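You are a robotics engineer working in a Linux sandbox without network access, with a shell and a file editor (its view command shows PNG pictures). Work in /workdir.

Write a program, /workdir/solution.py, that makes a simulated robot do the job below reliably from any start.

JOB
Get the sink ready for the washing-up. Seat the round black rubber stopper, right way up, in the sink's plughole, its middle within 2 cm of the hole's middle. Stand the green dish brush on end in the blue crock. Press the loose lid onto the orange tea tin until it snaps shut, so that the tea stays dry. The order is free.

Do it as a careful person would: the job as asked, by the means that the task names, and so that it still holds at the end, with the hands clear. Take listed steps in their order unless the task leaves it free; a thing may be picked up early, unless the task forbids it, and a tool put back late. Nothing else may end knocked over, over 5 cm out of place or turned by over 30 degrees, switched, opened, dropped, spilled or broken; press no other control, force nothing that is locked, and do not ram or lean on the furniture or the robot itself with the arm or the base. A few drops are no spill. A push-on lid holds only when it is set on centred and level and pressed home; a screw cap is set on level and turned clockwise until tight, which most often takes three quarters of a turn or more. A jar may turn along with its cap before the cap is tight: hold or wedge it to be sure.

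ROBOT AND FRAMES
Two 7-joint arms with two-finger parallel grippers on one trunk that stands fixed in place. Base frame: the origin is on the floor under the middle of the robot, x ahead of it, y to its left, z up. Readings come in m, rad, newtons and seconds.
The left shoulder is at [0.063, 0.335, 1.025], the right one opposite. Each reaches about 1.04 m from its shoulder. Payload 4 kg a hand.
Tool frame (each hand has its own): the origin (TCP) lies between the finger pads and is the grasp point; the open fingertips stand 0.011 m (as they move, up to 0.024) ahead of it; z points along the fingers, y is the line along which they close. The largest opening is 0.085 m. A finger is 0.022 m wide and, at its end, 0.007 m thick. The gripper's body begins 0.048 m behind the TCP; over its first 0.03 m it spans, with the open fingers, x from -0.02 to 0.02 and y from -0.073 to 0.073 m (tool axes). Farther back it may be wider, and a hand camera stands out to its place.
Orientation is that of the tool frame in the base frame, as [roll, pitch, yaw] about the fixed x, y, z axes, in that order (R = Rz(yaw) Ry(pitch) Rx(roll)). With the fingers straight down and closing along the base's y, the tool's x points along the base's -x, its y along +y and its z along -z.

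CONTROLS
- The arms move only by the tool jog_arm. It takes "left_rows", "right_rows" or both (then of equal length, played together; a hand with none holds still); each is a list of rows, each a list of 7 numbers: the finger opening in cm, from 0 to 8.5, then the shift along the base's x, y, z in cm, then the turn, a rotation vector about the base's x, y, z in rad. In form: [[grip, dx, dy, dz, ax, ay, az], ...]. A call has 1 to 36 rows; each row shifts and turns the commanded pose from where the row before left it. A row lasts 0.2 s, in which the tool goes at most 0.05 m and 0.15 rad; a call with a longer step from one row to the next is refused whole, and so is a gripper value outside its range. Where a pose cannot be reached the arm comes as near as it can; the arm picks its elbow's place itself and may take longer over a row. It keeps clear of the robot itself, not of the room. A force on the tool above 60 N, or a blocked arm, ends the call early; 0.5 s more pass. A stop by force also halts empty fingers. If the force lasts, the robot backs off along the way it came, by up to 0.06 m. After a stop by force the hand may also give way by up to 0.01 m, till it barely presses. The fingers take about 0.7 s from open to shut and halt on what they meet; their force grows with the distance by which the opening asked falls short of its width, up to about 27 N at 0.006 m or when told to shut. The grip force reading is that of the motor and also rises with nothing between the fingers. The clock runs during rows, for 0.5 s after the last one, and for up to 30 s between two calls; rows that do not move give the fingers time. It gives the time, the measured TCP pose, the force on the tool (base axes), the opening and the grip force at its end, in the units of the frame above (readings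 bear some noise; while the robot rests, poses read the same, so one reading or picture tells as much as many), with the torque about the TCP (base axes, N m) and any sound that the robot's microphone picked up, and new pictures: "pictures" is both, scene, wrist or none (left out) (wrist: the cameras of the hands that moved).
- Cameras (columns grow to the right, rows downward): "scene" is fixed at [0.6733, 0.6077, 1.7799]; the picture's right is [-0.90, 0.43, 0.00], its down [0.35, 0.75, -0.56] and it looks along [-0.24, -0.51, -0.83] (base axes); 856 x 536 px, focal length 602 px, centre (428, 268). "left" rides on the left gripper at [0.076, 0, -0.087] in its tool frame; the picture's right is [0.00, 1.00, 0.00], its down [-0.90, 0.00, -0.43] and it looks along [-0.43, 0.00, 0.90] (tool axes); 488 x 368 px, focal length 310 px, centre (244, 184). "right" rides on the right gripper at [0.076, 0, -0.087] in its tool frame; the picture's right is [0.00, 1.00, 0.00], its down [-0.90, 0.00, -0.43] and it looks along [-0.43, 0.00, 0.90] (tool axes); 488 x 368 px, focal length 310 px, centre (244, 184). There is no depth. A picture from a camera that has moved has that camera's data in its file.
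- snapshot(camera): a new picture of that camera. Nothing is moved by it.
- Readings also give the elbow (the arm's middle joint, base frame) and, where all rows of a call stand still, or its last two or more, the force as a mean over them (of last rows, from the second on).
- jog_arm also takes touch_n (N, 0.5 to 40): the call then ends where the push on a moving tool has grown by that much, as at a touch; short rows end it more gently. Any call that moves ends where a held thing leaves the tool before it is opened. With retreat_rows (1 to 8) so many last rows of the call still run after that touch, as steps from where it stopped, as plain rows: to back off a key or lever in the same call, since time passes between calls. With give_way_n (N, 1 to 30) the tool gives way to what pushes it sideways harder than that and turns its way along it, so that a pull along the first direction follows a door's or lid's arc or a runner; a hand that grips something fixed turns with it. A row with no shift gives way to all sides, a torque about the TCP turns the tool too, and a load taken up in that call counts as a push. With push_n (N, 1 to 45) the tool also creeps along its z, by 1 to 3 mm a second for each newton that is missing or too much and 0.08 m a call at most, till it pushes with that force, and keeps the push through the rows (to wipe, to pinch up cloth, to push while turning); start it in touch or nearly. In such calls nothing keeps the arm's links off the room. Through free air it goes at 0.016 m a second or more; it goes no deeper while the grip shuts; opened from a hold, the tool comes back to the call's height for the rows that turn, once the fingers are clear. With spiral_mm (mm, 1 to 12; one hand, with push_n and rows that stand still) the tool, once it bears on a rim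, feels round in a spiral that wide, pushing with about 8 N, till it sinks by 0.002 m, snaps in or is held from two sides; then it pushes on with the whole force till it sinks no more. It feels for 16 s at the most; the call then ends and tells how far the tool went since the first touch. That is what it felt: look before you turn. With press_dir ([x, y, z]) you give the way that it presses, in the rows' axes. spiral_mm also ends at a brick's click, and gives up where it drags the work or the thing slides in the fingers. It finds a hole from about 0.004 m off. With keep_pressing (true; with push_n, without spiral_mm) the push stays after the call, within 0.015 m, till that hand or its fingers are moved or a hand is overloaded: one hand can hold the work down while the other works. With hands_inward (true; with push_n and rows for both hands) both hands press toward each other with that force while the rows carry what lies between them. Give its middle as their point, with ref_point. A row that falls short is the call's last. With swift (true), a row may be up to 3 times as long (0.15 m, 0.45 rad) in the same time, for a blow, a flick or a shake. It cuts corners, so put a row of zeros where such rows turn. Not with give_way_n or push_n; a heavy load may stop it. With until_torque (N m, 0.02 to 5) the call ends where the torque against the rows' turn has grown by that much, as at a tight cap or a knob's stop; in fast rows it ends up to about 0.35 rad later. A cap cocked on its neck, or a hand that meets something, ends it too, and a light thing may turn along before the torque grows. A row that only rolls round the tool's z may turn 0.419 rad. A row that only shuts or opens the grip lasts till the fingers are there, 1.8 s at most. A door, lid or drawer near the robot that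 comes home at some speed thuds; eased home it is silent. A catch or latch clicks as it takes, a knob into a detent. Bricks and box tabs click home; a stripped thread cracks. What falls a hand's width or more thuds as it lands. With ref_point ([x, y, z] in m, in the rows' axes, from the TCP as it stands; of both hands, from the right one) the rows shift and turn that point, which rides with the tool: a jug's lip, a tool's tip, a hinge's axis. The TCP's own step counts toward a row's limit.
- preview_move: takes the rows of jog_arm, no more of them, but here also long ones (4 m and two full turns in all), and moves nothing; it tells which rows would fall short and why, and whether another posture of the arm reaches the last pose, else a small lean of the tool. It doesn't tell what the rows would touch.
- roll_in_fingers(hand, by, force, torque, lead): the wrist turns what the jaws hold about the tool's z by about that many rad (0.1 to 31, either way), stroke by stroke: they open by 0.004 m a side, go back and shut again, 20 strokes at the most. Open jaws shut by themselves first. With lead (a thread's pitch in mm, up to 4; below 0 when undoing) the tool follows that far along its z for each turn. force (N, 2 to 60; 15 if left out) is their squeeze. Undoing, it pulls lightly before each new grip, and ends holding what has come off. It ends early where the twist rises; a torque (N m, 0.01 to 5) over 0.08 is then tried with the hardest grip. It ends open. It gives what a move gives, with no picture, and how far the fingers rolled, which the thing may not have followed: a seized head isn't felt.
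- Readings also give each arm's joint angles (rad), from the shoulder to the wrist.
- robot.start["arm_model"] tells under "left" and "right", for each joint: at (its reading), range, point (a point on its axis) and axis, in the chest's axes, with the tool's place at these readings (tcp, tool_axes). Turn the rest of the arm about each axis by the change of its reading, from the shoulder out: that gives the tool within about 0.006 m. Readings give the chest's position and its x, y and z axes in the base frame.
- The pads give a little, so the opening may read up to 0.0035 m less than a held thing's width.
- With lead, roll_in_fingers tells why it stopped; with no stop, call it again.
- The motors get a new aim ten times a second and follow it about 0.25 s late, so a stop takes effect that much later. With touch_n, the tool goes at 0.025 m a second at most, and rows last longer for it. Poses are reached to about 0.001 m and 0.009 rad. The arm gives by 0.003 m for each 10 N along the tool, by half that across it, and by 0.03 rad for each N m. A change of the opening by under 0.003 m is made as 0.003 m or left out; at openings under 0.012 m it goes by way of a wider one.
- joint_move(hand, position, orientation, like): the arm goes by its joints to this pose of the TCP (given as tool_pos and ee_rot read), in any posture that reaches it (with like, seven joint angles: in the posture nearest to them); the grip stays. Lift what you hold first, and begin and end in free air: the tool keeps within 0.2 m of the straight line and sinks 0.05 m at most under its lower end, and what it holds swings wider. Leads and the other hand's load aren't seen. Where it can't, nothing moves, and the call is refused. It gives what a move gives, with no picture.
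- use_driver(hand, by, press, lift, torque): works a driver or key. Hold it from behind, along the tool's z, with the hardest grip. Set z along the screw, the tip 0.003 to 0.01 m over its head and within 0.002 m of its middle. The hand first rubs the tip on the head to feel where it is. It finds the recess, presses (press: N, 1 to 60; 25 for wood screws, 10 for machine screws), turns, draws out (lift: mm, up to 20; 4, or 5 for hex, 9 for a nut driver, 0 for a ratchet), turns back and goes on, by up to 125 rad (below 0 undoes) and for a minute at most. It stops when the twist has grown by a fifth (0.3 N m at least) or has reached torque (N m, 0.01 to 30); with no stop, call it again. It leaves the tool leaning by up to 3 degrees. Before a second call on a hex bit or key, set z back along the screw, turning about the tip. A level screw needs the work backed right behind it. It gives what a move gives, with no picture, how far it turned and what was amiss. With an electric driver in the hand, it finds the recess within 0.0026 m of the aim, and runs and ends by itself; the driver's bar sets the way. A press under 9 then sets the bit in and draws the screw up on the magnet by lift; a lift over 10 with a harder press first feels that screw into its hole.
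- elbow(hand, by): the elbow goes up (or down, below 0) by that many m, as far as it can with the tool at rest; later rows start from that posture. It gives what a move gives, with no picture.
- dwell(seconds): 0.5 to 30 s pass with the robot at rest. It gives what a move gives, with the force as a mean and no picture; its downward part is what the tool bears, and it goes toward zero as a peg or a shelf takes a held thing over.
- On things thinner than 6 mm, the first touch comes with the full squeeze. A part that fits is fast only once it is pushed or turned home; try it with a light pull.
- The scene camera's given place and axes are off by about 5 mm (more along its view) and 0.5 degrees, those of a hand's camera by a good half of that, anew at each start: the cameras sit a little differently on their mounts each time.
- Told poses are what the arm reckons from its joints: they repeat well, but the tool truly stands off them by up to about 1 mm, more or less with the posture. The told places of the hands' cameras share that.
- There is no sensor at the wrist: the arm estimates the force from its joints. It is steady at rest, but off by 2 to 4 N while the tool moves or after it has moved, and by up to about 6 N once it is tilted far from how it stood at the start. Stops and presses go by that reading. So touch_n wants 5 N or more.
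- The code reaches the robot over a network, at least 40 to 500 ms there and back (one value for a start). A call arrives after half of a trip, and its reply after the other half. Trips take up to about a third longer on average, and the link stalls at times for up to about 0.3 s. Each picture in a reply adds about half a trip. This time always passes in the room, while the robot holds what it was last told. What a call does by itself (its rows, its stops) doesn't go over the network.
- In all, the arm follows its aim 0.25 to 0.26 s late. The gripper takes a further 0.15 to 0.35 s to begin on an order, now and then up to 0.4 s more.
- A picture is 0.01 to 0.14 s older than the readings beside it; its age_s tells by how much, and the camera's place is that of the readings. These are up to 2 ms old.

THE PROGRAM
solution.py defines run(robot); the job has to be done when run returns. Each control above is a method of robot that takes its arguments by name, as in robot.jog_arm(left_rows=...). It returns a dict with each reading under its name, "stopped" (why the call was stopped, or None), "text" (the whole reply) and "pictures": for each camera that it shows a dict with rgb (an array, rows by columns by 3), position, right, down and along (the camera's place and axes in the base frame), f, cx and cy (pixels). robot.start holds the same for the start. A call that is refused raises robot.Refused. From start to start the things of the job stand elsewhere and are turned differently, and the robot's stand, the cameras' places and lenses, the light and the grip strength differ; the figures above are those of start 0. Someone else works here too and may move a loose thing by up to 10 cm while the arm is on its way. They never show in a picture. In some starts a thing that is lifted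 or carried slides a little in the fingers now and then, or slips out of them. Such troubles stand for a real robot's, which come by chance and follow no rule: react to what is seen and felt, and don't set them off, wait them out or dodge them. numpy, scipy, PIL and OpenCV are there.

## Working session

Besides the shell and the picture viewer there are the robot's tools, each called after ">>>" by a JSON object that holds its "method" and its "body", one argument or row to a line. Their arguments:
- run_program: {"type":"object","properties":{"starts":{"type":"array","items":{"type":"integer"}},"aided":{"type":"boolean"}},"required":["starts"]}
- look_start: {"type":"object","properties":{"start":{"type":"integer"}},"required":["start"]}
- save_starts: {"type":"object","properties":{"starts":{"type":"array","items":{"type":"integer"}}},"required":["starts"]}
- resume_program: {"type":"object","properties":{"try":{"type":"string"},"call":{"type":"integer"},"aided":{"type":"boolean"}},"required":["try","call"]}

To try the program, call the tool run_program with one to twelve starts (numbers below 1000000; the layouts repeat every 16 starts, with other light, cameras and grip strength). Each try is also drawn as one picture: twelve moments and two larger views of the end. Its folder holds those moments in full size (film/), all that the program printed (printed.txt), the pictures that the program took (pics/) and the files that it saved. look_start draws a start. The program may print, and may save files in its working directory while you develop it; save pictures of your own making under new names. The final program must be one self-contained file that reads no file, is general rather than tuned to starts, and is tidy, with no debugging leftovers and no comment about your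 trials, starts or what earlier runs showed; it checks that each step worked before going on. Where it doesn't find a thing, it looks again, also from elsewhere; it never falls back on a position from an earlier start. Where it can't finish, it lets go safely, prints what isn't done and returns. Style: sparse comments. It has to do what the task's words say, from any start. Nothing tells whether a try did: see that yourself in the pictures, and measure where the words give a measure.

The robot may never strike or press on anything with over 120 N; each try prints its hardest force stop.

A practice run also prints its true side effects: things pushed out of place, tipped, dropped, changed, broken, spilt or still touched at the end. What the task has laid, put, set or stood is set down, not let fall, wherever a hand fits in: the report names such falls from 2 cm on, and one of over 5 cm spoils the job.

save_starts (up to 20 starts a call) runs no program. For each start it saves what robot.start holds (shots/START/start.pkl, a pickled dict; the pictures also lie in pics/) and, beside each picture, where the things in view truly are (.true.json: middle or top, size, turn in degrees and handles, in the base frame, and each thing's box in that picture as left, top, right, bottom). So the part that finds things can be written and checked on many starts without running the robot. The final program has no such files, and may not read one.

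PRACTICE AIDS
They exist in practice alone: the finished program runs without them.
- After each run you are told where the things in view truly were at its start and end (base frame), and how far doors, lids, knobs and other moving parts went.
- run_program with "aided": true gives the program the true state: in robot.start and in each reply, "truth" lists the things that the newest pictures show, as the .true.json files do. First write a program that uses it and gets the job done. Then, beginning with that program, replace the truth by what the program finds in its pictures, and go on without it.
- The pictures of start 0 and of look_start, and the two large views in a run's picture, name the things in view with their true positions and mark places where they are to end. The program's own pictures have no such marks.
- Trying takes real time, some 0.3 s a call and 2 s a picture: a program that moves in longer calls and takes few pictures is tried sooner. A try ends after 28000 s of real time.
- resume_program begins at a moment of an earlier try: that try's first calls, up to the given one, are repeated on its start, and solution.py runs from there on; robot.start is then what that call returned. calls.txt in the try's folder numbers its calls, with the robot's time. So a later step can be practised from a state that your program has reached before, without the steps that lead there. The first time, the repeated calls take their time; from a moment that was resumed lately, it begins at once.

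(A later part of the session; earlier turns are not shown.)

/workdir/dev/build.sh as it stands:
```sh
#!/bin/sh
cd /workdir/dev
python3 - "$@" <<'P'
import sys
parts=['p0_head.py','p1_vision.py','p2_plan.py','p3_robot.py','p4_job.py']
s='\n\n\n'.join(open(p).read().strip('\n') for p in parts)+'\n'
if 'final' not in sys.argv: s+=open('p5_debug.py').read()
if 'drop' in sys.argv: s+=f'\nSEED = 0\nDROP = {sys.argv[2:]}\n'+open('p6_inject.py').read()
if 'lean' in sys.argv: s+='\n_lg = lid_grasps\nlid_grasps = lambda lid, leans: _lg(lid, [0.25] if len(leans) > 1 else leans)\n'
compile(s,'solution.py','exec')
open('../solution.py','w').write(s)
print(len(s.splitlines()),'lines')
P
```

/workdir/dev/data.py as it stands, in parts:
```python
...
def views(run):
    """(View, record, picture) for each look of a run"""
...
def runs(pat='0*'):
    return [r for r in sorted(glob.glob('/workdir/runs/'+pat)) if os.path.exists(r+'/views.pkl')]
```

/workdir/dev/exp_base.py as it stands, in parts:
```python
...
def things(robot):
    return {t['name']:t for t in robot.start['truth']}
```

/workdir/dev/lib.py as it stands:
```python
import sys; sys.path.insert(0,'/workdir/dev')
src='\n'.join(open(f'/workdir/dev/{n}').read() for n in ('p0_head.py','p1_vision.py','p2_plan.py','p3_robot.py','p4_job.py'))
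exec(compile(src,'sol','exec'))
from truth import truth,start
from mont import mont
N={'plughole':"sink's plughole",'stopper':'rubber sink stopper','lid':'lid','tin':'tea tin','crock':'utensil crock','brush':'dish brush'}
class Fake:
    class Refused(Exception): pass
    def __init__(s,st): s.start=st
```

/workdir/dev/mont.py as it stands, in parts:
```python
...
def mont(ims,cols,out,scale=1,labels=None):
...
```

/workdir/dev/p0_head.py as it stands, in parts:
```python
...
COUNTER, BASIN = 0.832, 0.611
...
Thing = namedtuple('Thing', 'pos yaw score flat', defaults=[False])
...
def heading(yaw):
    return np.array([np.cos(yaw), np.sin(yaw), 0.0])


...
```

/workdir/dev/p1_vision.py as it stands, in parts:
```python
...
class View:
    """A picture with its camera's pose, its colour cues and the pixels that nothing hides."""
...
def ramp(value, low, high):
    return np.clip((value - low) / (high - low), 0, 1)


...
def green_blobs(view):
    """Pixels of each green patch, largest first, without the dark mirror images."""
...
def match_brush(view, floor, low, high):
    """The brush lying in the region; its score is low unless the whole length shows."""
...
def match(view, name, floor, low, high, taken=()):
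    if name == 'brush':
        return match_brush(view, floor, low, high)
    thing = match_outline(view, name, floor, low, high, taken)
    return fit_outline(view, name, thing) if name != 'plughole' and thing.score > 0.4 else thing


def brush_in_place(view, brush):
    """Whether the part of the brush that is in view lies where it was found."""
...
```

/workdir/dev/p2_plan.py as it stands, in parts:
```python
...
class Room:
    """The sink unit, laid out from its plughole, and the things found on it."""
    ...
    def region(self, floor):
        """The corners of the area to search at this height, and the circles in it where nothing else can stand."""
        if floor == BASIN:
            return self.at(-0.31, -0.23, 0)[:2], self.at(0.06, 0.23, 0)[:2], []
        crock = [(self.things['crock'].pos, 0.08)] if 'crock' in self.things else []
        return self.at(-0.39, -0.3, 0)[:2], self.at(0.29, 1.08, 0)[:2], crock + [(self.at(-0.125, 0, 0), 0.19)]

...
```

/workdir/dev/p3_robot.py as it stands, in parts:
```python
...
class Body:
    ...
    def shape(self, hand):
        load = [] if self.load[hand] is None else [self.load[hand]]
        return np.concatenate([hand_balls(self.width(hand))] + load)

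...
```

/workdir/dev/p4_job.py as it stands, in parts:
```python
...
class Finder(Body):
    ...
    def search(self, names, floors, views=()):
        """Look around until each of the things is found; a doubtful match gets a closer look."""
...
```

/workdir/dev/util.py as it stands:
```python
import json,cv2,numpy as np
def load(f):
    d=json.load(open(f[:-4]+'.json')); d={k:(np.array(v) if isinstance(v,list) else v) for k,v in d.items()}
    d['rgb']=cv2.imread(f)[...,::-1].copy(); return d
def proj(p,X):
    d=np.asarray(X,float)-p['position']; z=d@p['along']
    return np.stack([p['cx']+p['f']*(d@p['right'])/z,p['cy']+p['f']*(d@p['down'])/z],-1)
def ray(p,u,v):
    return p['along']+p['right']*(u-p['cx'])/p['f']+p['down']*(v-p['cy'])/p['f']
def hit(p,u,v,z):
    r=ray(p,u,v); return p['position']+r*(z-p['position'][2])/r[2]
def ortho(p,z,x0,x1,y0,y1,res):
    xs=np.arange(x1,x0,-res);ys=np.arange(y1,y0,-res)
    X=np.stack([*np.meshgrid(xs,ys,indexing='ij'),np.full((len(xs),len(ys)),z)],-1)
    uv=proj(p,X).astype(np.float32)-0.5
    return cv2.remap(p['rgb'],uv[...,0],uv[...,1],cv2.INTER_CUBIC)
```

```bash
cd /workdir; grep -h -E "match (tin|crock)" runs/031_start123/log.txt | head -12; for f in runs/01[1-9]_start*/log.txt; do grep "match plughole" $f | grep -v '^\[0\]' | sed "s|^|${f:5:11} |"; done | python3 -c "
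import sys,re,numpy as np
n=0;S=[]
for l in sys.stdin:
    m=re.search(r'plughole 0.611 ([\d.]+) \[.*?\] \(\[(.*?)\]',l)
    if m:
        n+=1; e=np.linalg.norm(eval(m[2])); S.append((float(m[1]),e))
        if e>8: print(l.strip())
S=np.array(S); print(n,np.percentile(S[:,0],[0,5,50]),np.percentile(S[:,1],[50,95,100]))
"; grep -h "match plughole" runs/011_start47/log.txt runs/019_start82/log.txt runs/019_start84/log.txt runs/014_start62/log.txt
```

```text
[3]   match crock 0.832 0.57 [0.389, 0.145] ([2.5, -2.4], '')
[3]   match crock 0.832 0.92 [0.386, 0.147] ([-0.1, -0.3], '')
[3]   match tin 0.832 0.42 [0.404, -0.233] ([-268.9, -650.2], (9.3))
[3]   match tin 0.832 0.46 [0.445, -0.119] ([-227.7, -535.6], (-1.4))
[3]   match tin 0.832 0.5 [0.669, 0.419] ([-4.0, 2.0], (-1.3))
[6]   match tin 0.832 0.91 [0.675, 0.417] ([2.0, -0.3], (0.0))
[52]   match tin 0.832 0.92 [0.674, 0.416] ([0.7, -0.7], (-0.0))
[120]   match crock 0.832 0.89 [0.389, 0.146] ([3.1, -1.4], '')
[123]   match crock 0.832 0.88 [0.381, 0.146] ([-5.4, -1.0], '')
018_start91 [7]   match plughole 0.611 0.86 [0.68, -0.332] ([-9.0, 5.0], '')
47 [0.75  0.816 0.89 ] [ 3.16227766  6.86074703 10.29563014]
[0]   match plughole 0.611 0.79 [0.38, -0.182] ([-209.0, 105.0], '')
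[0]   match plughole 0.611 0.83 [0.588, -0.29] ([-1.0, -3.0], '')
[4]   match plughole 0.611 0.87 [0.588, -0.286] ([-1.0, 1.0], '')
[0]   match plughole 0.611 0.77 [0.432, -0.184] ([-207.0, 103.0], '')
[0]   match plughole 0.611 0.83 [0.638, -0.286] ([-1.0, 1.0], '')
[3]   match plughole 0.611 0.88 [0.642, -0.288] ([3.0, -1.0], '')
[0]   match plughole 0.611 0.75 [0.428, -0.284] ([-211.0, 103.0], '')
[0]   match plughole 0.611 0.78 [0.636, -0.386] ([-3.0, 1.0], '')
[2]   match plughole 0.611 0.92 [0.638, -0.386] ([-1.0, 1.0], '')
[0]   match plughole 0.611 0.74 [0.43, -0.24] ([-209.0, 97.0], '')
[0]   match plughole 0.611 0.76 [0.638, -0.338] ([-1.0, -1.0], '')
[3]   match plughole 0.611 0.92 [0.642, -0.338] ([3.0, -1.0], '')
```

```bash
cd /workdir; sh dev/build.sh final; awk 'length>120' solution.py; cp solution.py dev/final_v3.py
```

```text
1370 lines
```

>>> {"method": "run_program", "body": {
  "starts": [124,125,126,127,128,129,130,131,132,133,134,139]
}}

```text
start 124: the program ran to its end; ended at 408 s after 180 calls; force stops 0; side effects: none; picture: runs/032_start124/film.png
truly, at the start (base frame, m): rubber sink stopper middle [0.42, -0.22, 0.627], turned -90.0 degrees; sink's plughole top [0.639, -0.337, 0.612], turned -90.0 degrees; dish brush middle [0.598, 0.19, 0.851], turned 178.0 degrees; utensil crock middle [0.382, 0.196, 0.912], turned -123.0 degrees; tea tin middle [0.359, 0.41, 0.888], turned -128.0 degrees; lid middle [0.48, 0.37, 0.841], turned -90.0 degrees; tap spout middle [0.783, -0.32, 1.132], turned to 0.0 degrees (shut 0.0, open -50.0)
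truly, at the end (base frame, m): rubber sink stopper middle [0.64, -0.336, 0.629], turned 165.0 degrees; sink's plughole top [0.639, -0.337, 0.612], turned -90.0 degrees; dish brush middle [0.366, 0.164, 0.943], turned 52.0 degrees; utensil crock middle [0.382, 0.196, 0.912], turned -123.0 degrees; tea tin middle [0.36, 0.413, 0.888], turned -128.0 degrees; lid middle [0.36, 0.413, 0.939], turned -129.0 degrees
truly, parts that move: tap spout turns from 0 (shut) to -50 (open) degrees: 0 at the start, 0 to 0 on the way, 0 at the end; tap lever turns from 0 (shut) to 36 (open) degrees: -0 at the start, -0 to -0 on the way, -0 at the end; tap heat collar turns from 0 (shut) to 40 (open) degrees: 0 at the start, 0 to 0 on the way, 0 at the end
Trying again: it slipped out of the fingers
Trying again: it slipped out of the fingers

start 125: the program ran to its end; ended at 327 s after 146 calls; force stops 0; side effects: none; picture: runs/032_start125/film.png
truly, at the start (base frame, m): rubber sink stopper middle [0.47, -0.27, 0.627], turned -90.0 degrees; sink's plughole top [0.689, -0.387, 0.612], turned -90.0 degrees; dish brush middle [0.782, 0.002, 0.851], turned -100.0 degrees; utensil crock middle [0.425, 0.142, 0.912], turned -66.0 degrees; tea tin middle [0.65, 0.392, 0.888], turned 98.0 degrees; lid middle [0.53, 0.32, 0.841], turned -90.0 degrees
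truly, at the end (base frame, m): rubber sink stopper middle [0.689, -0.387, 0.628], turned 15.0 degrees; sink's plughole top [0.689, -0.387, 0.612], turned -90.0 degrees; dish brush middle [0.414, 0.175, 0.942], turned -82.0 degrees; utensil crock middle [0.425, 0.142, 0.912], turned -66.0 degrees; tea tin middle [0.653, 0.39, 0.888], turned 98.0 degrees
truly, parts that move: tap spout turns from 0 (shut) to -50 (open) degrees: 0 at the start, 0 to 0 on the way, 0 at the end; tap lever turns from 0 (shut) to 36 (open) degrees: -0 at the start, -0 to -0 on the way, -0 at the end; tap heat collar turns from 0 (shut) to 40 (open) degrees: 0 at the start, 0 to 0 on the way, 0 at the end

start 126: the program ran to its end; ended at 259 s after 117 calls; force stops 0; side effects: none; picture: runs/032_start126/film.png
truly, at the start (base frame, m): rubber sink stopper middle [0.42, -0.22, 0.627], turned -90.0 degrees; sink's plughole top [0.639, -0.337, 0.612], turned -90.0 degrees; dish brush middle [0.772, -0.037, 0.851], turned 12.0 degrees; utensil crock middle [0.361, 0.148, 0.912], turned 35.0 degrees; tea tin middle [0.318, 0.308, 0.888], turned 23.0 degrees; lid middle [0.48, 0.37, 0.841], turned -90.0 degrees
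truly, at the end (base frame, m): rubber sink stopper middle [0.639, -0.335, 0.628], turned -165.0 degrees; sink's plughole top [0.639, -0.337, 0.612], turned -90.0 degrees; dish brush middle [0.361, 0.176, 0.939], turned -88.0 degrees; utensil crock middle [0.361, 0.148, 0.912], turned 35.0 degrees; tea tin middle [0.317, 0.304, 0.888], turned 23.0 degrees; lid middle [0.317, 0.304, 0.939], turned -67.0 degrees
truly, parts that move: tap spout turns from 0 (shut) to -50 (open) degrees: 0 at the start, 0 to 0 on the way, 0 at the end; tap lever turns from 0 (shut) to 36 (open) degrees: -0 at the start, -0 to -0 on the way, -0 at the end; tap heat collar turns from 0 (shut) to 40 (open) degrees: 0 at the start, 0 to 0 on the way, 0 at the end

start 127: the program ran to its end; ended at 253 s after 112 calls; force stops 0; side effects: none; picture: runs/032_start127/film.png
truly, at the start (base frame, m): rubber sink stopper middle [0.37, -0.17, 0.627], turned -90.0 degrees; sink's plughole top [0.589, -0.287, 0.612], turned -90.0 degrees; dish brush middle [0.555, 0.05, 0.851], turned 88.0 degrees; utensil crock middle [0.396, 0.212, 0.912], turned -159.0 degrees; tea tin middle [0.473, 0.525, 0.888], turned -50.0 degrees; lid middle [0.43, 0.42, 0.841], turned -90.0 degrees
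truly, at the end (base frame, m): rubber sink stopper middle [0.589, -0.292, 0.628], turned 135.0 degrees; sink's plughole top [0.589, -0.287, 0.612], turned -90.0 degrees; dish brush middle [0.399, 0.175, 0.943], turned 83.0 degrees; utensil crock middle [0.396, 0.212, 0.912], turned -159.0 degrees; tea tin middle [0.474, 0.53, 0.888], turned -50.0 degrees; lid middle [0.474, 0.53, 0.939], turned -50.0 degrees
truly, parts that move: tap spout turns from 0 (shut) to -50 (open) degrees: 0 at the start, 0 to 0 on the way, 0 at the end; tap lever turns from 0 (shut) to 36 (open) degrees: -0 at the start, -0 to -0 on the way, -0 at the end; tap heat collar turns from 0 (shut) to 40 (open) degrees: 0 at the start, 0 to 0 on the way, 0 at the end

start 128: the program ran to its end; ended at 617 s after 310 calls; force stops 0; side effects: none; picture: runs/032_start128/film.png
truly, at the start (base frame, m): rubber sink stopper middle [0.47, -0.22, 0.627], turned -90.0 degrees; sink's plughole top [0.689, -0.337, 0.612], turned -90.0 degrees; dish brush middle [0.699, 0.24, 0.851], turned 76.0 degrees; utensil crock middle [0.377, 0.115, 0.912], turned -161.0 degrees; tea tin middle [0.591, 0.207, 0.888], turned 90.0 degrees
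truly, at the end (base frame, m): rubber sink stopper middle [0.689, -0.338, 0.628], turned 15.0 degrees; sink's plughole top [0.689, -0.337, 0.612], turned -90.0 degrees; dish brush middle [0.38, 0.143, 0.939], turned -94.0 degrees; utensil crock middle [0.377, 0.115, 0.912], turned -161.0 degrees; tea tin middle [0.595, 0.204, 0.888], turned 90.0 degrees
truly, parts that move: tap spout turns from 0 (shut) to -50 (open) degrees: 0 at the start, 0 to 0 on the way, 0 at the end; tap lever turns from 0 (shut) to 36 (open) degrees: -0 at the start, -0 to -0 on the way, -0 at the end; tap heat collar turns from 0 (shut) to 40 (open) degrees: 0 at the start, 0 to 0 on the way, 0 at the end
Trying again: not found: brush
Trying again: not found: brush

start 129: the program ran to its end; ended at 358 s after 158 calls; force stops 0; side effects: none; picture: runs/032_start129/film.png
truly, at the start (base frame, m): rubber sink stopper middle [0.42, -0.22, 0.627], turned -90.0 degrees; sink's plughole top [0.639, -0.337, 0.612], turned -90.0 degrees; dish brush middle [0.702, 0.18, 0.851], turned 13.0 degrees; utensil crock middle [0.619, 0.011, 0.912], turned 1.0 degrees; tea tin middle [0.619, 0.414, 0.888], turned 104.0 degrees; lid middle [0.48, 0.37, 0.841], turned -90.0 degrees
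truly, at the end (base frame, m): rubber sink stopper middle [0.639, -0.338, 0.627], turned -165.0 degrees; sink's plughole top [0.639, -0.337, 0.612], turned -90.0 degrees; dish brush middle [0.604, -0.021, 0.943], turned 60.0 degrees; utensil crock middle [0.619, 0.011, 0.912], turned 1.0 degrees; tea tin middle [0.621, 0.417, 0.888], turned 104.0 degrees
truly, parts that move: tap spout turns from 0 (shut) to -50 (open) degrees: 0 at the start, 0 to 0 on the way, 0 at the end; tap lever turns from 0 (shut) to 36 (open) degrees: -0 at the start, -0 to -0 on the way, -0 at the end; tap heat collar turns from 0 (shut) to 40 (open) degrees: 0 at the start, 0 to 0 on the way, 0 at the end
Trying again: the brush is not where it was

start 130: the program ran to its end; ended at 364 s after 152 calls; force stops 0; side effects: none; picture: runs/032_start130/film.png
truly, at the start (base frame, m): rubber sink stopper middle [0.42, -0.17, 0.627], turned -90.0 degrees; sink's plughole top [0.639, -0.287, 0.612], turned -90.0 degrees; dish brush middle [0.857, 0.199, 0.851], turned -130.0 degrees; utensil crock middle [0.361, 0.287, 0.912], turned -100.0 degrees; tea tin middle [0.616, 0.35, 0.888], turned -74.0 degrees; lid middle [0.48, 0.42, 0.841], turned -90.0 degrees; tap spout middle [0.783, -0.27, 1.132], turned to 0.0 degrees (shut 0.0, open -50.0)
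truly, at the end (base frame, m): rubber sink stopper middle [0.644, -0.287, 0.628], turned 15.0 degrees; sink's plughole top [0.639, -0.287, 0.612], turned -90.0 degrees; dish brush middle [0.335, 0.263, 0.943], turned 35.0 degrees; utensil crock middle [0.361, 0.287, 0.912], turned -100.0 degrees; tea tin middle [0.614, 0.346, 0.888], turned -74.0 degrees
truly, parts that move: tap spout turns from 0 (shut) to -50 (open) degrees: 0 at the start, 0 to 0 on the way, 0 at the end; tap lever turns from 0 (shut) to 36 (open) degrees: -0 at the start, -0 to -0 on the way, -0 at the end; tap heat collar turns from 0 (shut) to 40 (open) degrees: 0 at the start, 0 to 0 on the way, 0 at the end
Trying again: the brush is not where it was

start 131: the program ran to its end; ended at 325 s after 141 calls; force stops 0; side effects: none; picture: runs/032_start131/film.png
truly, at the start (base frame, m): rubber sink stopper middle [0.42, -0.22, 0.627], turned -90.0 degrees; sink's plughole top [0.639, -0.337, 0.612], turned -90.0 degrees; dish brush middle [0.668, 0.142, 0.851], turned -94.0 degrees; utensil crock middle [0.491, 0.224, 0.912], turned -25.0 degrees; tea tin middle [0.352, 0.295, 0.888], turned 92.0 degrees; lid middle [0.48, 0.37, 0.841], turned -90.0 degrees
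truly, at the end (base frame, m): rubber sink stopper middle [0.642, -0.338, 0.627], turned 45.0 degrees; sink's plughole top [0.639, -0.337, 0.612], turned -90.0 degrees; dish brush middle [0.47, 0.197, 0.942], turned 42.0 degrees; utensil crock middle [0.491, 0.224, 0.912], turned -25.0 degrees; tea tin middle [0.35, 0.293, 0.888], turned 93.0 degrees; lid middle [0.35, 0.293, 0.939], turned -87.0 degrees
truly, parts that move: tap spout turns from 0 (shut) to -50 (open) degrees: 0 at the start, 0 to 0 on the way, 0 at the end
Trying again: it slipped out of the fingers

start 132: the program ran to its end; ended at 291 s after 140 calls; force stops 0; side effects: none; picture: runs/032_start132/film.png
truly, at the start (base frame, m): rubber sink stopper middle [0.42, -0.27, 0.627], turned -90.0 degrees; sink's plughole top [0.639, -0.387, 0.612], turned -90.0 degrees; dish brush middle [0.805, 0.132, 0.851], turned -136.0 degrees; utensil crock middle [0.513, -0.001, 0.912], turned 73.0 degrees; tea tin middle [0.591, 0.218, 0.888], turned -148.0 degrees; lid middle [0.48, 0.32, 0.841], turned -90.0 degrees
truly, at the end (base frame, m): rubber sink stopper middle [0.644, -0.387, 0.627], turned 165.0 degrees; sink's plughole top [0.639, -0.387, 0.612], turned -90.0 degrees; dish brush middle [0.478, -0.003, 0.942], turned -10.0 degrees; utensil crock middle [0.513, -0.001, 0.912], turned 73.0 degrees; tea tin middle [0.592, 0.222, 0.888], turned -148.0 degrees
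truly, parts that move: tap spout turns from 0 (shut) to -50 (open) degrees: 0 at the start, 0 to 0 on the way, 0 at the end; tap lever turns from 0 (shut) to 36 (open) degrees: -0 at the start, -0 to -0 on the way, -0 at the end; tap heat collar turns from 0 (shut) to 40 (open) degrees: 0 at the start, 0 to 0 on the way, 0 at the end

start 133: the program ran to its end; ended at 346 s after 139 calls; force stops 0; side effects: none; picture: runs/032_start133/film.png
truly, at the start (base frame, m): rubber sink stopper middle [0.42, -0.27, 0.627], turned -90.0 degrees; sink's plughole top [0.639, -0.387, 0.612], turned -90.0 degrees; dish brush middle [0.806, 0.125, 0.851], turned -151.0 degrees; utensil crock middle [0.352, -0.003, 0.912], turned 94.0 degrees; tea tin middle [0.424, 0.148, 0.888], turned 85.0 degrees; lid middle [0.48, 0.32, 0.841], turned -90.0 degrees
truly, at the end (base frame, m): rubber sink stopper middle [0.641, -0.388, 0.63], turned 136.0 degrees; sink's plughole top [0.639, -0.387, 0.612], turned -90.0 degrees; dish brush middle [0.362, -0.03, 0.94], turned 116.0 degrees; utensil crock middle [0.352, -0.003, 0.912], turned 94.0 degrees; tea tin middle [0.422, 0.145, 0.888], turned 85.0 degrees
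truly, parts that move: tap spout turns from 0 (shut) to -50 (open) degrees: 0 at the start, 0 to 0 on the way, 0 at the end; tap lever turns from 0 (shut) to 36 (open) degrees: -0 at the start, -0 to -0 on the way, -0 at the end; tap heat collar turns from 0 (shut) to 40 (open) degrees: 0 at the start, 0 to 0 on the way, 0 at the end

start 134: the program ran to its end; ended at 471 s after 221 calls; force stops 0; side effects: none; picture: runs/032_start134/film.png
truly, at the start (base frame, m): rubber sink stopper middle [0.42, -0.22, 0.627], turned -90.0 degrees; sink's plughole top [0.639, -0.337, 0.612], turned -90.0 degrees; dish brush middle [0.711, 0.132, 0.851], turned -42.0 degrees; utensil crock middle [0.333, 0.201, 0.912], turned 124.0 degrees; tea tin middle [0.621, 0.308, 0.888], turned 161.0 degrees; lid middle [0.48, 0.37, 0.841], turned -90.0 degrees
truly, at the end (base frame, m): rubber sink stopper middle [0.639, -0.336, 0.628], turned 165.0 degrees; sink's plughole top [0.639, -0.337, 0.612], turned -90.0 degrees; dish brush middle [0.351, 0.172, 0.942], turned 118.0 degrees; utensil crock middle [0.333, 0.201, 0.912], turned 124.0 degrees; tea tin middle [0.623, 0.304, 0.888], turned 161.0 degrees
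truly, parts that move: tap spout turns from 0 (shut) to -50 (open) degrees: 0 at the start, 0 to 0 on the way, 0 at the end; tap lever turns from 0 (shut) to 36 (open) degrees: -0 at the start, -0 to -0 on the way, -0 at the end; tap heat collar turns from 0 (shut) to 40 (open) degrees: 0 at the start, 0 to 0 on the way, 0 at the end
Trying again: no free way to the crock
Trying again: no free way to the crock

start 139: the program ran to its end; ended at 353 s after 152 calls; force stops 0; side effects: none; picture: runs/032_start139/film.png
truly, at the start (base frame, m): rubber sink stopper middle [0.47, -0.22, 0.627], turned -90.0 degrees; sink's plughole top [0.689, -0.337, 0.612], turned -90.0 degrees; dish brush middle [0.824, 0.264, 0.851], turned 169.0 degrees; utensil crock middle [0.386, 0.147, 0.912], turned 45.0 degrees; tea tin middle [0.673, 0.417, 0.888], turned 170.0 degrees; lid middle [0.53, 0.37, 0.841], turned -90.0 degrees
truly, at the end (base frame, m): rubber sink stopper middle [0.691, -0.336, 0.629], turned -18.0 degrees; sink's plughole top [0.689, -0.337, 0.612], turned -90.0 degrees; dish brush middle [0.39, 0.176, 0.94], turned -90.0 degrees; utensil crock middle [0.386, 0.147, 0.912], turned 45.0 degrees; tea tin middle [0.671, 0.42, 0.888], turned 171.0 degrees
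truly, parts that move: tap spout turns from 0 (shut) to -50 (open) degrees: 0 at the start, 0 to 0 on the way, 0 at the end
Trying again: the stopper is not where it was
```

```bash
cd /workdir; ls runs/032_start128/film | tr '\n' ' '; ls runs/032_start128/pics/*.png | xargs -n1 basename | tr '\n' ' '; cat dev/mont.py; python3 - <<'E'
import cv2,glob,numpy as np
ims=[]
for d in sorted(glob.glob('/workdir/runs/032_start*')):
    f=cv2.imread(d+'/film.png'); c=f[600:1000,0:640]
    c=cv2.resize(c,(480,300),interpolation=cv2.INTER_AREA); cv2.putText(c,d[-3:],(5,22),0,.7,(0,255,255),2); ims.append(c)
cv2.imwrite('/workdir/view/m.png',np.vstack([np.hstack(ims[i:i+3]) for i in range(0,12,3)]))
E
```

```text
00_0s.png 01_30s.png 02_63s.png 03_94s.png 04_118s.png 05_150s.png 06_194s.png 07_246s.png 08_309s.png 09_410s.png 10_507s.png 11_617s.png 000_left.png 000_right.png 000_scene.png 002_right.png 008_left.png 012_right.png 016_right.png 027_right.png 046_right.png 057_left.png 061_left.png 064_left.png 074_left.png 084_left.png 097_left.png 103_left.png 107_left.png 129_left.png 131_left.png 134_left.png 137_left.png 139_left.png 141_left.png 144_left.png 146_left.png 150_left.png 154_left.png 156_left.png 159_left.png 162_left.png 166_left.png 169_left.png 172_left.png 174_left.png 179_left.png 182_left.png 184_left.png 188_right.png 190_left.png 192_left.png 195_right.png 197_left.png 199_left.png 202_right.png 204_left.png 206_left.png 209_left.png 212_left.png 215_left.png 217_left.png 220_left.png 224_left.png 228_left.png 230_left.png 233_left.png 236_left.png 239_left.png 242_left.png 245_left.png 247_left.png 249_left.png 253_left.png 255_left.png 259_right.png 261_left.png 264_left.png 267_right.png 270_left.png 272_left.png 274_right.png 276_left.png 278_left.png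 281_left.png 285_left.png 287_left.png 289_left.png 291_left.png 294_left.png 297_left.png 299_left.png 303_left.png 307_left.png 310_left.png 319_left.png 322_left.png 342_right.png 346_right.png 350_right.png import sys,cv2,numpy as np,glob
def mont(ims,cols,out,scale=1,labels=None):
    h=max(i.shape[0] for i in ims);w=max(i.shape[1] for i in ims)
    rows=(len(ims)+cols-1)//cols
    M=np.zeros((rows*h,cols*w,3),np.uint8)
    for k,i in enumerate(ims):
        i=i.copy()
        if labels: cv2.putText(i,labels[k],(3,14),0,0.5,(0,255,255),1)
        M[k//cols*h:k//cols*h+i.shape[0],k%cols*w:k%cols*w+i.shape[1]]=i
    if scale!=1: M=cv2.resize(M,None,fx=scale,fy=scale,interpolation=cv2.INTER_CUBIC if scale>1 else cv2.INTER_AREA)
    cv2.imwrite(out,M)
if __name__=='__main__':
    cols=int(sys.argv[1]);scale=float(sys.argv[2]);fs=sys.argv[3:]
    mont([cv2.imread(f) for f in fs],cols,'/workdir/view/m.png',scale,[f.split('/')[-3][-8:]+'/'+f.split('/')[-1][:-4] for f in fs])
```

View /workdir/view/m.png

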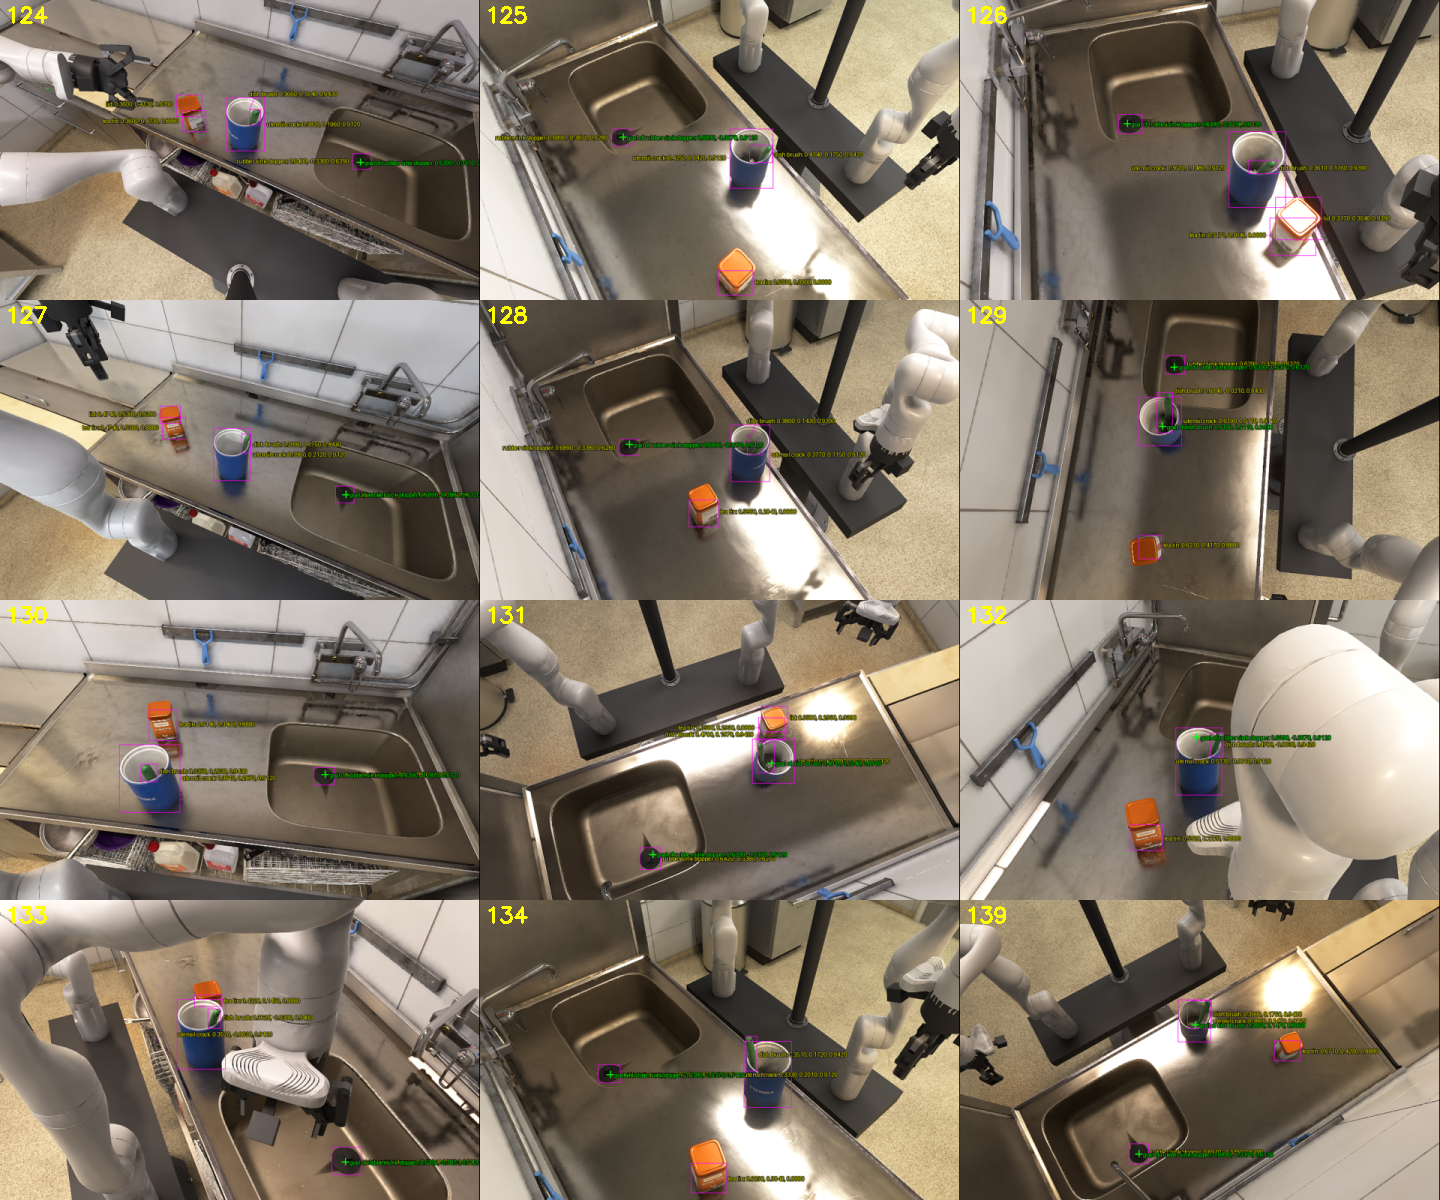

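```bash
cd /workdir/dev; cat > r128.py <<'E'
from lib import *
import json, glob
from PIL import Image
def pic(f):
    j=json.load(open(f[:-4]+'.json')); j['rgb']=np.array(Image.open(f).convert('RGB')); return j
D='/workdir/runs/032_start128/pics/'
room=Room(); room.things['plughole']=Thing(np.array([.689,-.337,.611]),0,1)
ims=[];lab=[]
for f in [f for f in sorted(glob.glob(D+'*.png')) if 'scene' not in f]:
    n=int(f.split('/')[-1][:3])
    if n in (0,8) or 129<=n<=166 or 289<=n<=307:
        v=View(pic(f)); t=match(v,'brush',COUNTER,*room.region(COUNTER))
        print(n,np.round(v.eye,2),np.round(t.pos[:2],3),round(np.degrees(t.yaw)),round(t.score,2),t.flat)
        if n in (8,129,131,134,137,139): ims.append(pic(f)['rgb'][...,::-1].copy()); lab.append(str(n))
mont(ims,3,'/workdir/view/m.png',1,lab)
E
timeout 200 python3 r128.py
```

```text
0 [0.23 0.21 1.33] [0.724 0.293] 89 0.45 False
0 [ 0.28 -0.11  1.27] [0.737 0.325] -123 0.45 False
8 [0.6  0.21 1.27] [0.697 0.236] 76 1.0 False
129 [0.45 0.46 1.18] [0.462 0.456] -13 0.65 False
131 [0.46 0.46 1.18] [0.463 0.456] -13 0.62 False
134 [0.64 0.5  1.21] [0.534 0.444] 12 0.36 False
137 [0.47 0.46 1.24] [0.462 0.458] -13 0.62 False
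139 [0.46 0.46 1.18] [0.463 0.46 ] -13 0.65 False
141 [0.49 0.46 1.31] [0.476 0.455] 169 0.45 False
144 [0.46 0.46 1.18] [0.464 0.456] -13 0.6 False
146 [0.47 0.46 1.18] [0.464 0.456] -13 0.59 False
150 [0.74 0.11 1.3 ] [0. 0.] 0 0.0 False
154 [0.47 0.46 1.18] [0.463 0.461] -14 0.65 False
156 [0.46 0.46 1.18] [0.463 0.46 ] -13 0.63 False
159 [0.74 0.35 1.3 ] [0.475 0.456] 160 0.45 False
162 [0.46 0.46 1.18] [0.462 0.458] -13 0.61 False
166 [0.46 0.46 1.18] [0.464 0.456] -13 0.56 False
289 [0.48 0.46 1.18] [0.463 0.461] -14 0.65 False
291 [0.46 0.46 1.18] [0.462 0.46 ] -13 0.64 False
294 [0.71 0.04 1.3 ] [0. 0.] 0 0.0 False
297 [0.46 0.46 1.18] [0.463 0.46 ] -13 0.62 False
299 [0.46 0.46 1.18] [0.462 0.46 ] -13 0.65 False
303 [0.71 0.41 1.3 ] [0. 0.] 0 0.0 False
307 [0.46 0.46 1.18] [0.463 0.458] -13 0.6 False
```

View /workdir/view/m.png

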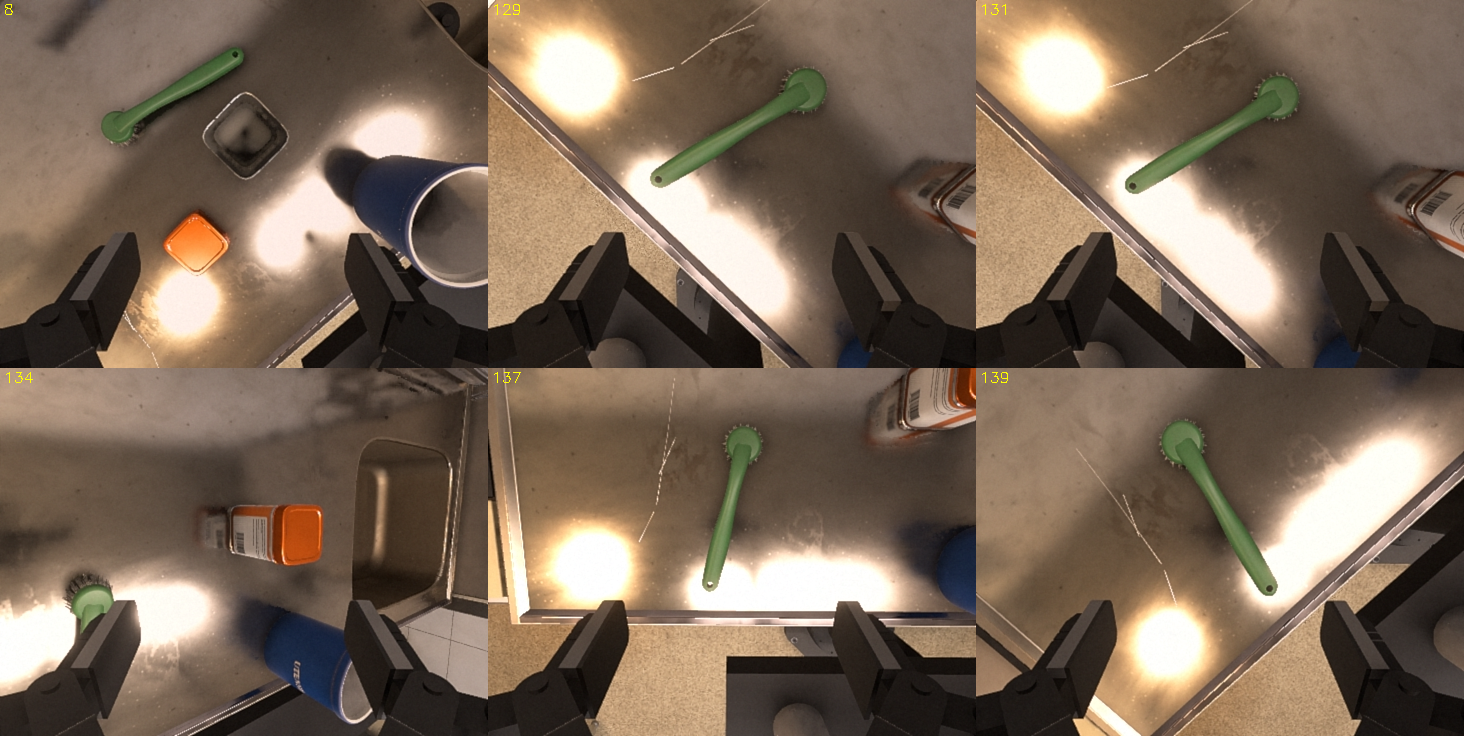

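```bash
cd /workdir/dev; cat > r128.py <<'E'
import re
src=open('/workdir/dev/lib.py').read().replace("exec(compile(src,","src=src.replace('        score = 0.45 * ramp(head - tail','        DBG.append((len(pixels),sense,flat,bool(plain),round(head-tail,3),round(grip/neck,2),round(end/grip,2),round(1000*neck,1),round(1000*grip,1)))\\n        score = 0.45 * ramp(head - tail');DBG=[]\nexec(compile(src,")
exec(src)
import json, glob
from PIL import Image
def pic(f):
    j=json.load(open(f[:-4]+'.json')); j['rgb']=np.array(Image.open(f).convert('RGB')); return j
D='/workdir/runs/032_start128/pics/'
room=Room(); room.things['plughole']=Thing(np.array([.689,-.337,.611]),0,1)
ims=[]
for n in ('008_left','129_left','137_left','139_left','141_left'):
    DBG.clear(); p=pic(D+n+'.png'); v=View(p); t=match(v,'brush',COUNTER,*room.region(COUNTER))
    print(n,round(t.score,2),[tuple(float(x) for x in d) for d in DBG if not d[2]][:2])
    im=p['rgb'][...,::-1].copy()
    for b in green_blobs(v): im[tuple(b.T[::-1].astype(int))]=(255,0,255)
    ims.append(im)
mont(ims[1:4],3,'/workdir/view/m.png',1)
E
timeout 200 python3 r128.py; cat tb.py | head -40; cat data.py
```

```text
008_left 1.0 [(2333.0, 1.0, 0.0, 1.0, 0.205, 1.5, 1.0, 4.6, 6.9), (2333.0, -1.0, 0.0, 1.0, 0.212, 0.8, 2.49, 5.9, 4.7)]
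129_left 0.65 [(2413.0, 1.0, 0.0, 0.0, 0.181, 0.99, 1.54, 5.9, 5.8), (2413.0, -1.0, 0.0, 1.0, 0.179, 2.04, 1.02, 3.5, 7.2)]
137_left 0.62 [(1598.0, 1.0, 0.0, 0.0, 0.177, 1.11, 1.33, 5.4, 6.0), (1598.0, -1.0, 0.0, 1.0, 0.178, 2.11, 0.85, 3.0, 6.3)]
139_left 0.65 [(2424.0, 1.0, 0.0, 0.0, 0.179, 1.11, 1.27, 5.9, 6.5), (2424.0, -1.0, 0.0, 1.0, 0.179, 1.34, 0.3, 4.8, 6.4)]
141_left 0.45 [(793.0, 1.0, 0.0, 0.0, 0.147, 3.95, 0.02, 1.6, 6.4), (793.0, -1.0, 0.0, 1.0, 0.148, 1.15, 0.02, 4.7, 5.4)]
from data import *
rows=[]
for r in runs('01*'):
    for v in views(r)[:45]:
        t=v.rec['truth'].get('dish brush')
        if not t or t['centre'][2]>.86 or v.rec['held'] is not None and 0: continue
        b=match_brush(v,COUNTER,(.2,-.6),(1,.9))
        if b.score>.5:
            e=(b.pos-t['centre']); h=heading(np.radians(t['yaw']))
            rows.append((r[-11:],v.file[-13:-4],round(b.score,2),b.flat,t['tilt'],round(e@h*1000,1),round(e@np.cross(Z,h)*1000,1),round((np.degrees(b.yaw)-t['yaw']+180)%360-180,1)))
A=np.array([x[2:] for x in rows],float); g=A[:,0]>.8
print(len(A),g.sum())
for fl in(0,1):
    m=g&((A[:,2]>45)==fl); print(fl,m.sum(),'flat',A[m,1].mean(),np.percentile(A[m,3:],[0,5,50,95,100],axis=0).round(1).T)
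for x in rows:
    if x[2]<=.8 or x[3]!=(x[4]>45) or abs(x[5])>12 or abs(x[6])>10 or abs(x[7])>6: print(x)
from lib import *
import glob,pickle,json,os
from util import load
def views(run):
    """(View, record, picture) for each look of a run"""
    recs=pickle.load(open(run+'/views.pkl','rb'))
    fs=[f for f in sorted(glob.glob(run+'/pics/*.png')) if 'scene' not in f]
    out=[]
    for r,f in zip(recs,fs):
        pic=load(f); v=View(pic); assert np.linalg.norm(v.eye-r['eye'])<.02,(f,v.eye,r['eye'])
        v.told=v.eye; v.eye=r['eye']; v.free=np.unpackbits(r['free'])[:v.free.size].reshape(v.free.shape).astype(np.float32)
        v.rgb=pic['rgb']; v.file=f; v.rec=r; v.pic=pic
        out.append(v)
    return out
def draw(im,v,pts,col,k,org,r=1):
    for u in (v.project(pts)-org+.5)*k-.5:
        if np.abs(u).max()<1e4: cv2.circle(im,(int(round(u[0]*16)),int(round(u[1]*16))),r*16,col,-1,cv2.LINE_AA,4)
def crop(v,centre,rad,size=360):
    c=v.project(centre); h=int(v.f*rad/((centre-v.eye)@v.axes[2]))
    org=np.round(c-h).astype(int); k=size/(2*h)
    M=np.array([[k,0,(-org[0]+.5)*k-.5],[0,k,(-org[1]+.5)*k-.5]])
    return cv2.warpAffine(v.rgb[...,::-1].copy(),M,(size,size),flags=cv2.INTER_CUBIC),k,org
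def recal(V):
    for h in HANDS:
        W=[v for v in V if v.rec['hand']==h]
        E=sum((camera_errors(View(v.pic),*v.rec['pose']) for v in [v for v in W if v.rec['width']>.0845][:4]),[])
        for v in W: v.eye=v.told+v.rec['pose'][1]@np.median(E,0)
    return V
def runs(pat='0*'):
    return [r for r in sorted(glob.glob('/workdir/runs/'+pat)) if os.path.exists(r+'/views.pkl')]
```

```bash
cd /workdir/dev; cat >> r128.py <<'E'
ims=[]
for n,(u,w) in (('129_left',(250,130)),('139_left',(240,140))):
    p=pic(D+n+'.png'); v=View(p); im=p['rgb'][...,::-1].copy()
    for b in green_blobs(v): im[tuple(b.T[::-1].astype(int))]=(255,0,255)
    g=cv2.applyColorMap(np.uint8(255*ramp(v.green,-.05,.2)),cv2.COLORMAP_JET)
    ims+=[i[w-100:w+100,u-110:u+110] for i in (im,g)]
mont(ims,4,'/workdir/view/m.png',1.6)
E
timeout 200 python3 r128.py >/dev/null && echo done
```

```text
done
```

View /workdir/view/m.png

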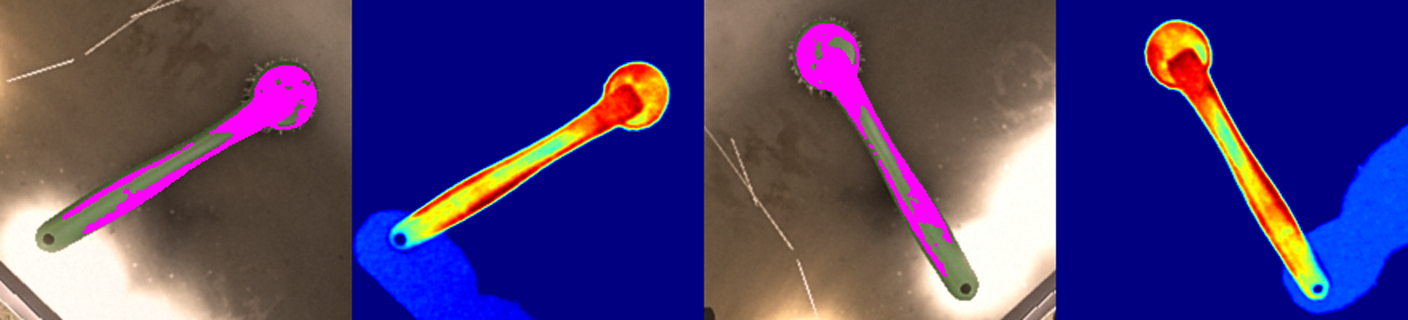

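```bash
cd /workdir/dev; cat > g1.py <<'E'
from data import *
rows=[]
for D in sorted(glob.glob('/workdir/runs/0[0-3]*_start*')):
    fs=[f for f in sorted(glob.glob(D+'/pics/*.png')) if 'scene' not in f][:9]
    R=[]
    for f in fs:
        v=View(load(f)); g=v.green; m=cv2.morphologyEx((g>.08).astype(np.uint8),cv2.MORPH_OPEN,np.ones((2,2),np.uint8))>0
        n=m.sum()
        far=cv2.dilate((m&(g>.12)).astype(np.uint8),np.ones((51,51),np.uint8))==0
        R.append((f.split('_')[-1][0],n,np.percentile(g[m],80) if n>300 else np.nan,np.median(g),np.percentile(g[far],99.8)))
    for h in 'lr':
        A=np.array([r[1:] for r in R if r[0]==h],float)
        if len(A) and np.isfinite(A[:,1]).any(): rows.append((D[-12:],h,np.nanmin(A[:,1]),np.nanmedian(A[:,1]),np.median(A[:,2]),A[:,3].max()))
A=np.array([r[2:] for r in rows]); print(len(A)); print(np.percentile(A,[0,5,25,50,75,95,100],axis=0).round(3))
for r in sorted(rows,key=lambda r:r[3])[:6]+sorted(rows,key=lambda r:-r[5])[:6]: print(r[:2],np.round(r[2:],3))
E
timeout 550 python3 g1.py
```

```text
215
[[ 0.17   0.179 -0.17  -0.017]
 [ 0.196  0.199 -0.141 -0.011]
 [ 0.219  0.225 -0.107  0.001]
 [ 0.233  0.236 -0.089  0.004]
 [ 0.248  0.25  -0.066  0.013]
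 [ 0.269  0.27  -0.038  0.024]
 [ 0.281  0.281 -0.011  0.057]]
('/013_start64', 'l') [ 0.174  0.179 -0.127 -0.013]
('032_start128', 'l') [ 0.17   0.18  -0.136  0.002]
('/012_start51', 'r') [ 0.182  0.182 -0.158 -0.002]
('021_start107', 'l') [ 0.191  0.193 -0.118  0.001]
('/012_start48', 'l') [ 0.193  0.195 -0.103  0.002]
('/013_start58', 'r') [ 0.196  0.196 -0.151 -0.007]
('032_start133', 'l') [ 0.266  0.27  -0.036  0.057]
('/012_start48', 'r') [ 0.229  0.229 -0.064  0.034]
('/019_start90', 'r') [ 0.268  0.268 -0.049  0.033]
('032_start132', 'r') [ 0.268  0.268 -0.065  0.029]
('/014_start75', 'l') [ 0.228  0.237 -0.011  0.028]
('s/002_start0', 'l') [ 0.182  0.213 -0.1    0.028]
```

```bash
cd /workdir/dev; nproc; cat > g2.py <<'E'
from data import *
import multiprocessing as mp
cv2.setNumThreads(1)
def variants(v):
    g=v.green.copy()
    yield g
    yield g+0.05
    m=g>.1
    yield g+(max(0.25-np.percentile(g[m],80),0) if m.sum()>300 and np.percentile(g[m],80)>.15 else 0)
    yield g+np.clip(-0.07-np.median(g),0,0.07)
def one(r):
    rows=[]
    try: V=views(r)[:45]
    except Exception: return rows
    for v in V:
        t=v.rec['truth'].get('dish brush')
        if not t or t['centre'][2]>.86: continue
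        h=heading(np.radians(t['yaw'])); row=[]
        T=Thing(np.array([*t['centre'][:2],COUNTER]),np.radians(t['yaw']),1,t['tilt']>45)
        for g in variants(v):
            v.green=g
            b=match_brush(v,COUNTER,(.2,-.6),(1,.9)); e=b.pos-t['centre']
            row.append((b.score,b.flat==(t['tilt']>45),e@h*1000,e@np.cross(Z,h)*1000,(np.degrees(b.yaw)-t['yaw']+180)%360-180,t['tilt']>45,brush_in_place(v,T)))
        rows.append((r[-11:]+'/'+v.file[-13:-4],row))
    return rows
rows=sum(mp.Pool(4).map(one,runs('01*')+runs('02*'),1),[])
A=np.array([r[1] for r in rows],float); pickle.dump(rows,open('/tmp/g2.pkl','wb'))
for k in range(A.shape[1]):
    a=A[:,k]; g=a[:,0]>.8
    bad=g&((a[:,1]==0)|(abs(a[:,2])>14)|(abs(a[:,3])>10)|(abs(a[:,4])>6))
    print('variant',k,'ok',g.sum(),'half',((a[:,0]>.5)&~g).sum(),'bad',bad.sum(),'inplace',a[:,6].sum(),[rows[i][0] for i in np.flatnonzero(bad)][:6])
    for fl in (0,1):
        m=g&(a[:,5]==fl); print('   ',fl,m.sum(),np.percentile(a[m,2:5],[2,50,98],axis=0).round(1).T.tolist())
E
timeout 570 python3 g2.py
```

```text
2
variant 0 ok 363 half 2 bad 10 inplace 745.0 ['011_start46//150_left', '011_start46/157_right', '014_start68//166_left', '016_start68//211_left', '016_start68//216_left', '016_start76//136_left']
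    0 328 [[-7.0, -3.0, 5.9], [-6.5, -1.1, 3.2], [-0.9, -0.0, 1.1]]
    1 35 [[-7.5, -1.7, 1.2], [-1.8, -0.3, 8.0], [-2.2, -2.0, 10.6]]
variant 1 ok 362 half 3 bad 9 inplace 747.0 ['011_start46//150_left', '011_start46/157_right', '016_start68/186_right', '016_start68//211_left', '016_start68//216_left', '018_start93//150_left']
    0 328 [[-6.9, -2.8, 2.1], [-5.7, -1.0, 3.1], [-0.9, -0.1, 1.1]]
    1 34 [[-8.6, -2.3, -0.1], [-0.8, -0.3, 7.3], [-2.5, -2.1, 9.8]]
variant 2 ok 364 half 2 bad 9 inplace 745.0 ['011_start46//150_left', '011_start46/157_right', '016_start68//211_left', '016_start68//216_left', '016_start76//136_left', '018_start93//150_left']
    0 329 [[-7.1, -2.9, 3.2], [-5.9, -1.1, 3.2], [-0.8, -0.0, 1.0]]
    1 35 [[-7.5, -1.7, 1.2], [-1.8, -0.3, 7.9], [-2.2, -2.0, 10.6]]
variant 3 ok 363 half 2 bad 10 inplace 746.0 ['011_start46//150_left', '011_start46/157_right', '016_start68/186_right', '016_start68//211_left', '016_start68//216_left', '016_start76//136_left']
    0 328 [[-7.0, -2.9, 5.9], [-5.9, -1.1, 3.1], [-0.8, -0.0, 1.1]]
    1 35 [[-8.3, -1.7, 1.2], [-1.8, -0.3, 8.0], [-2.2, -2.0, 10.6]]
```

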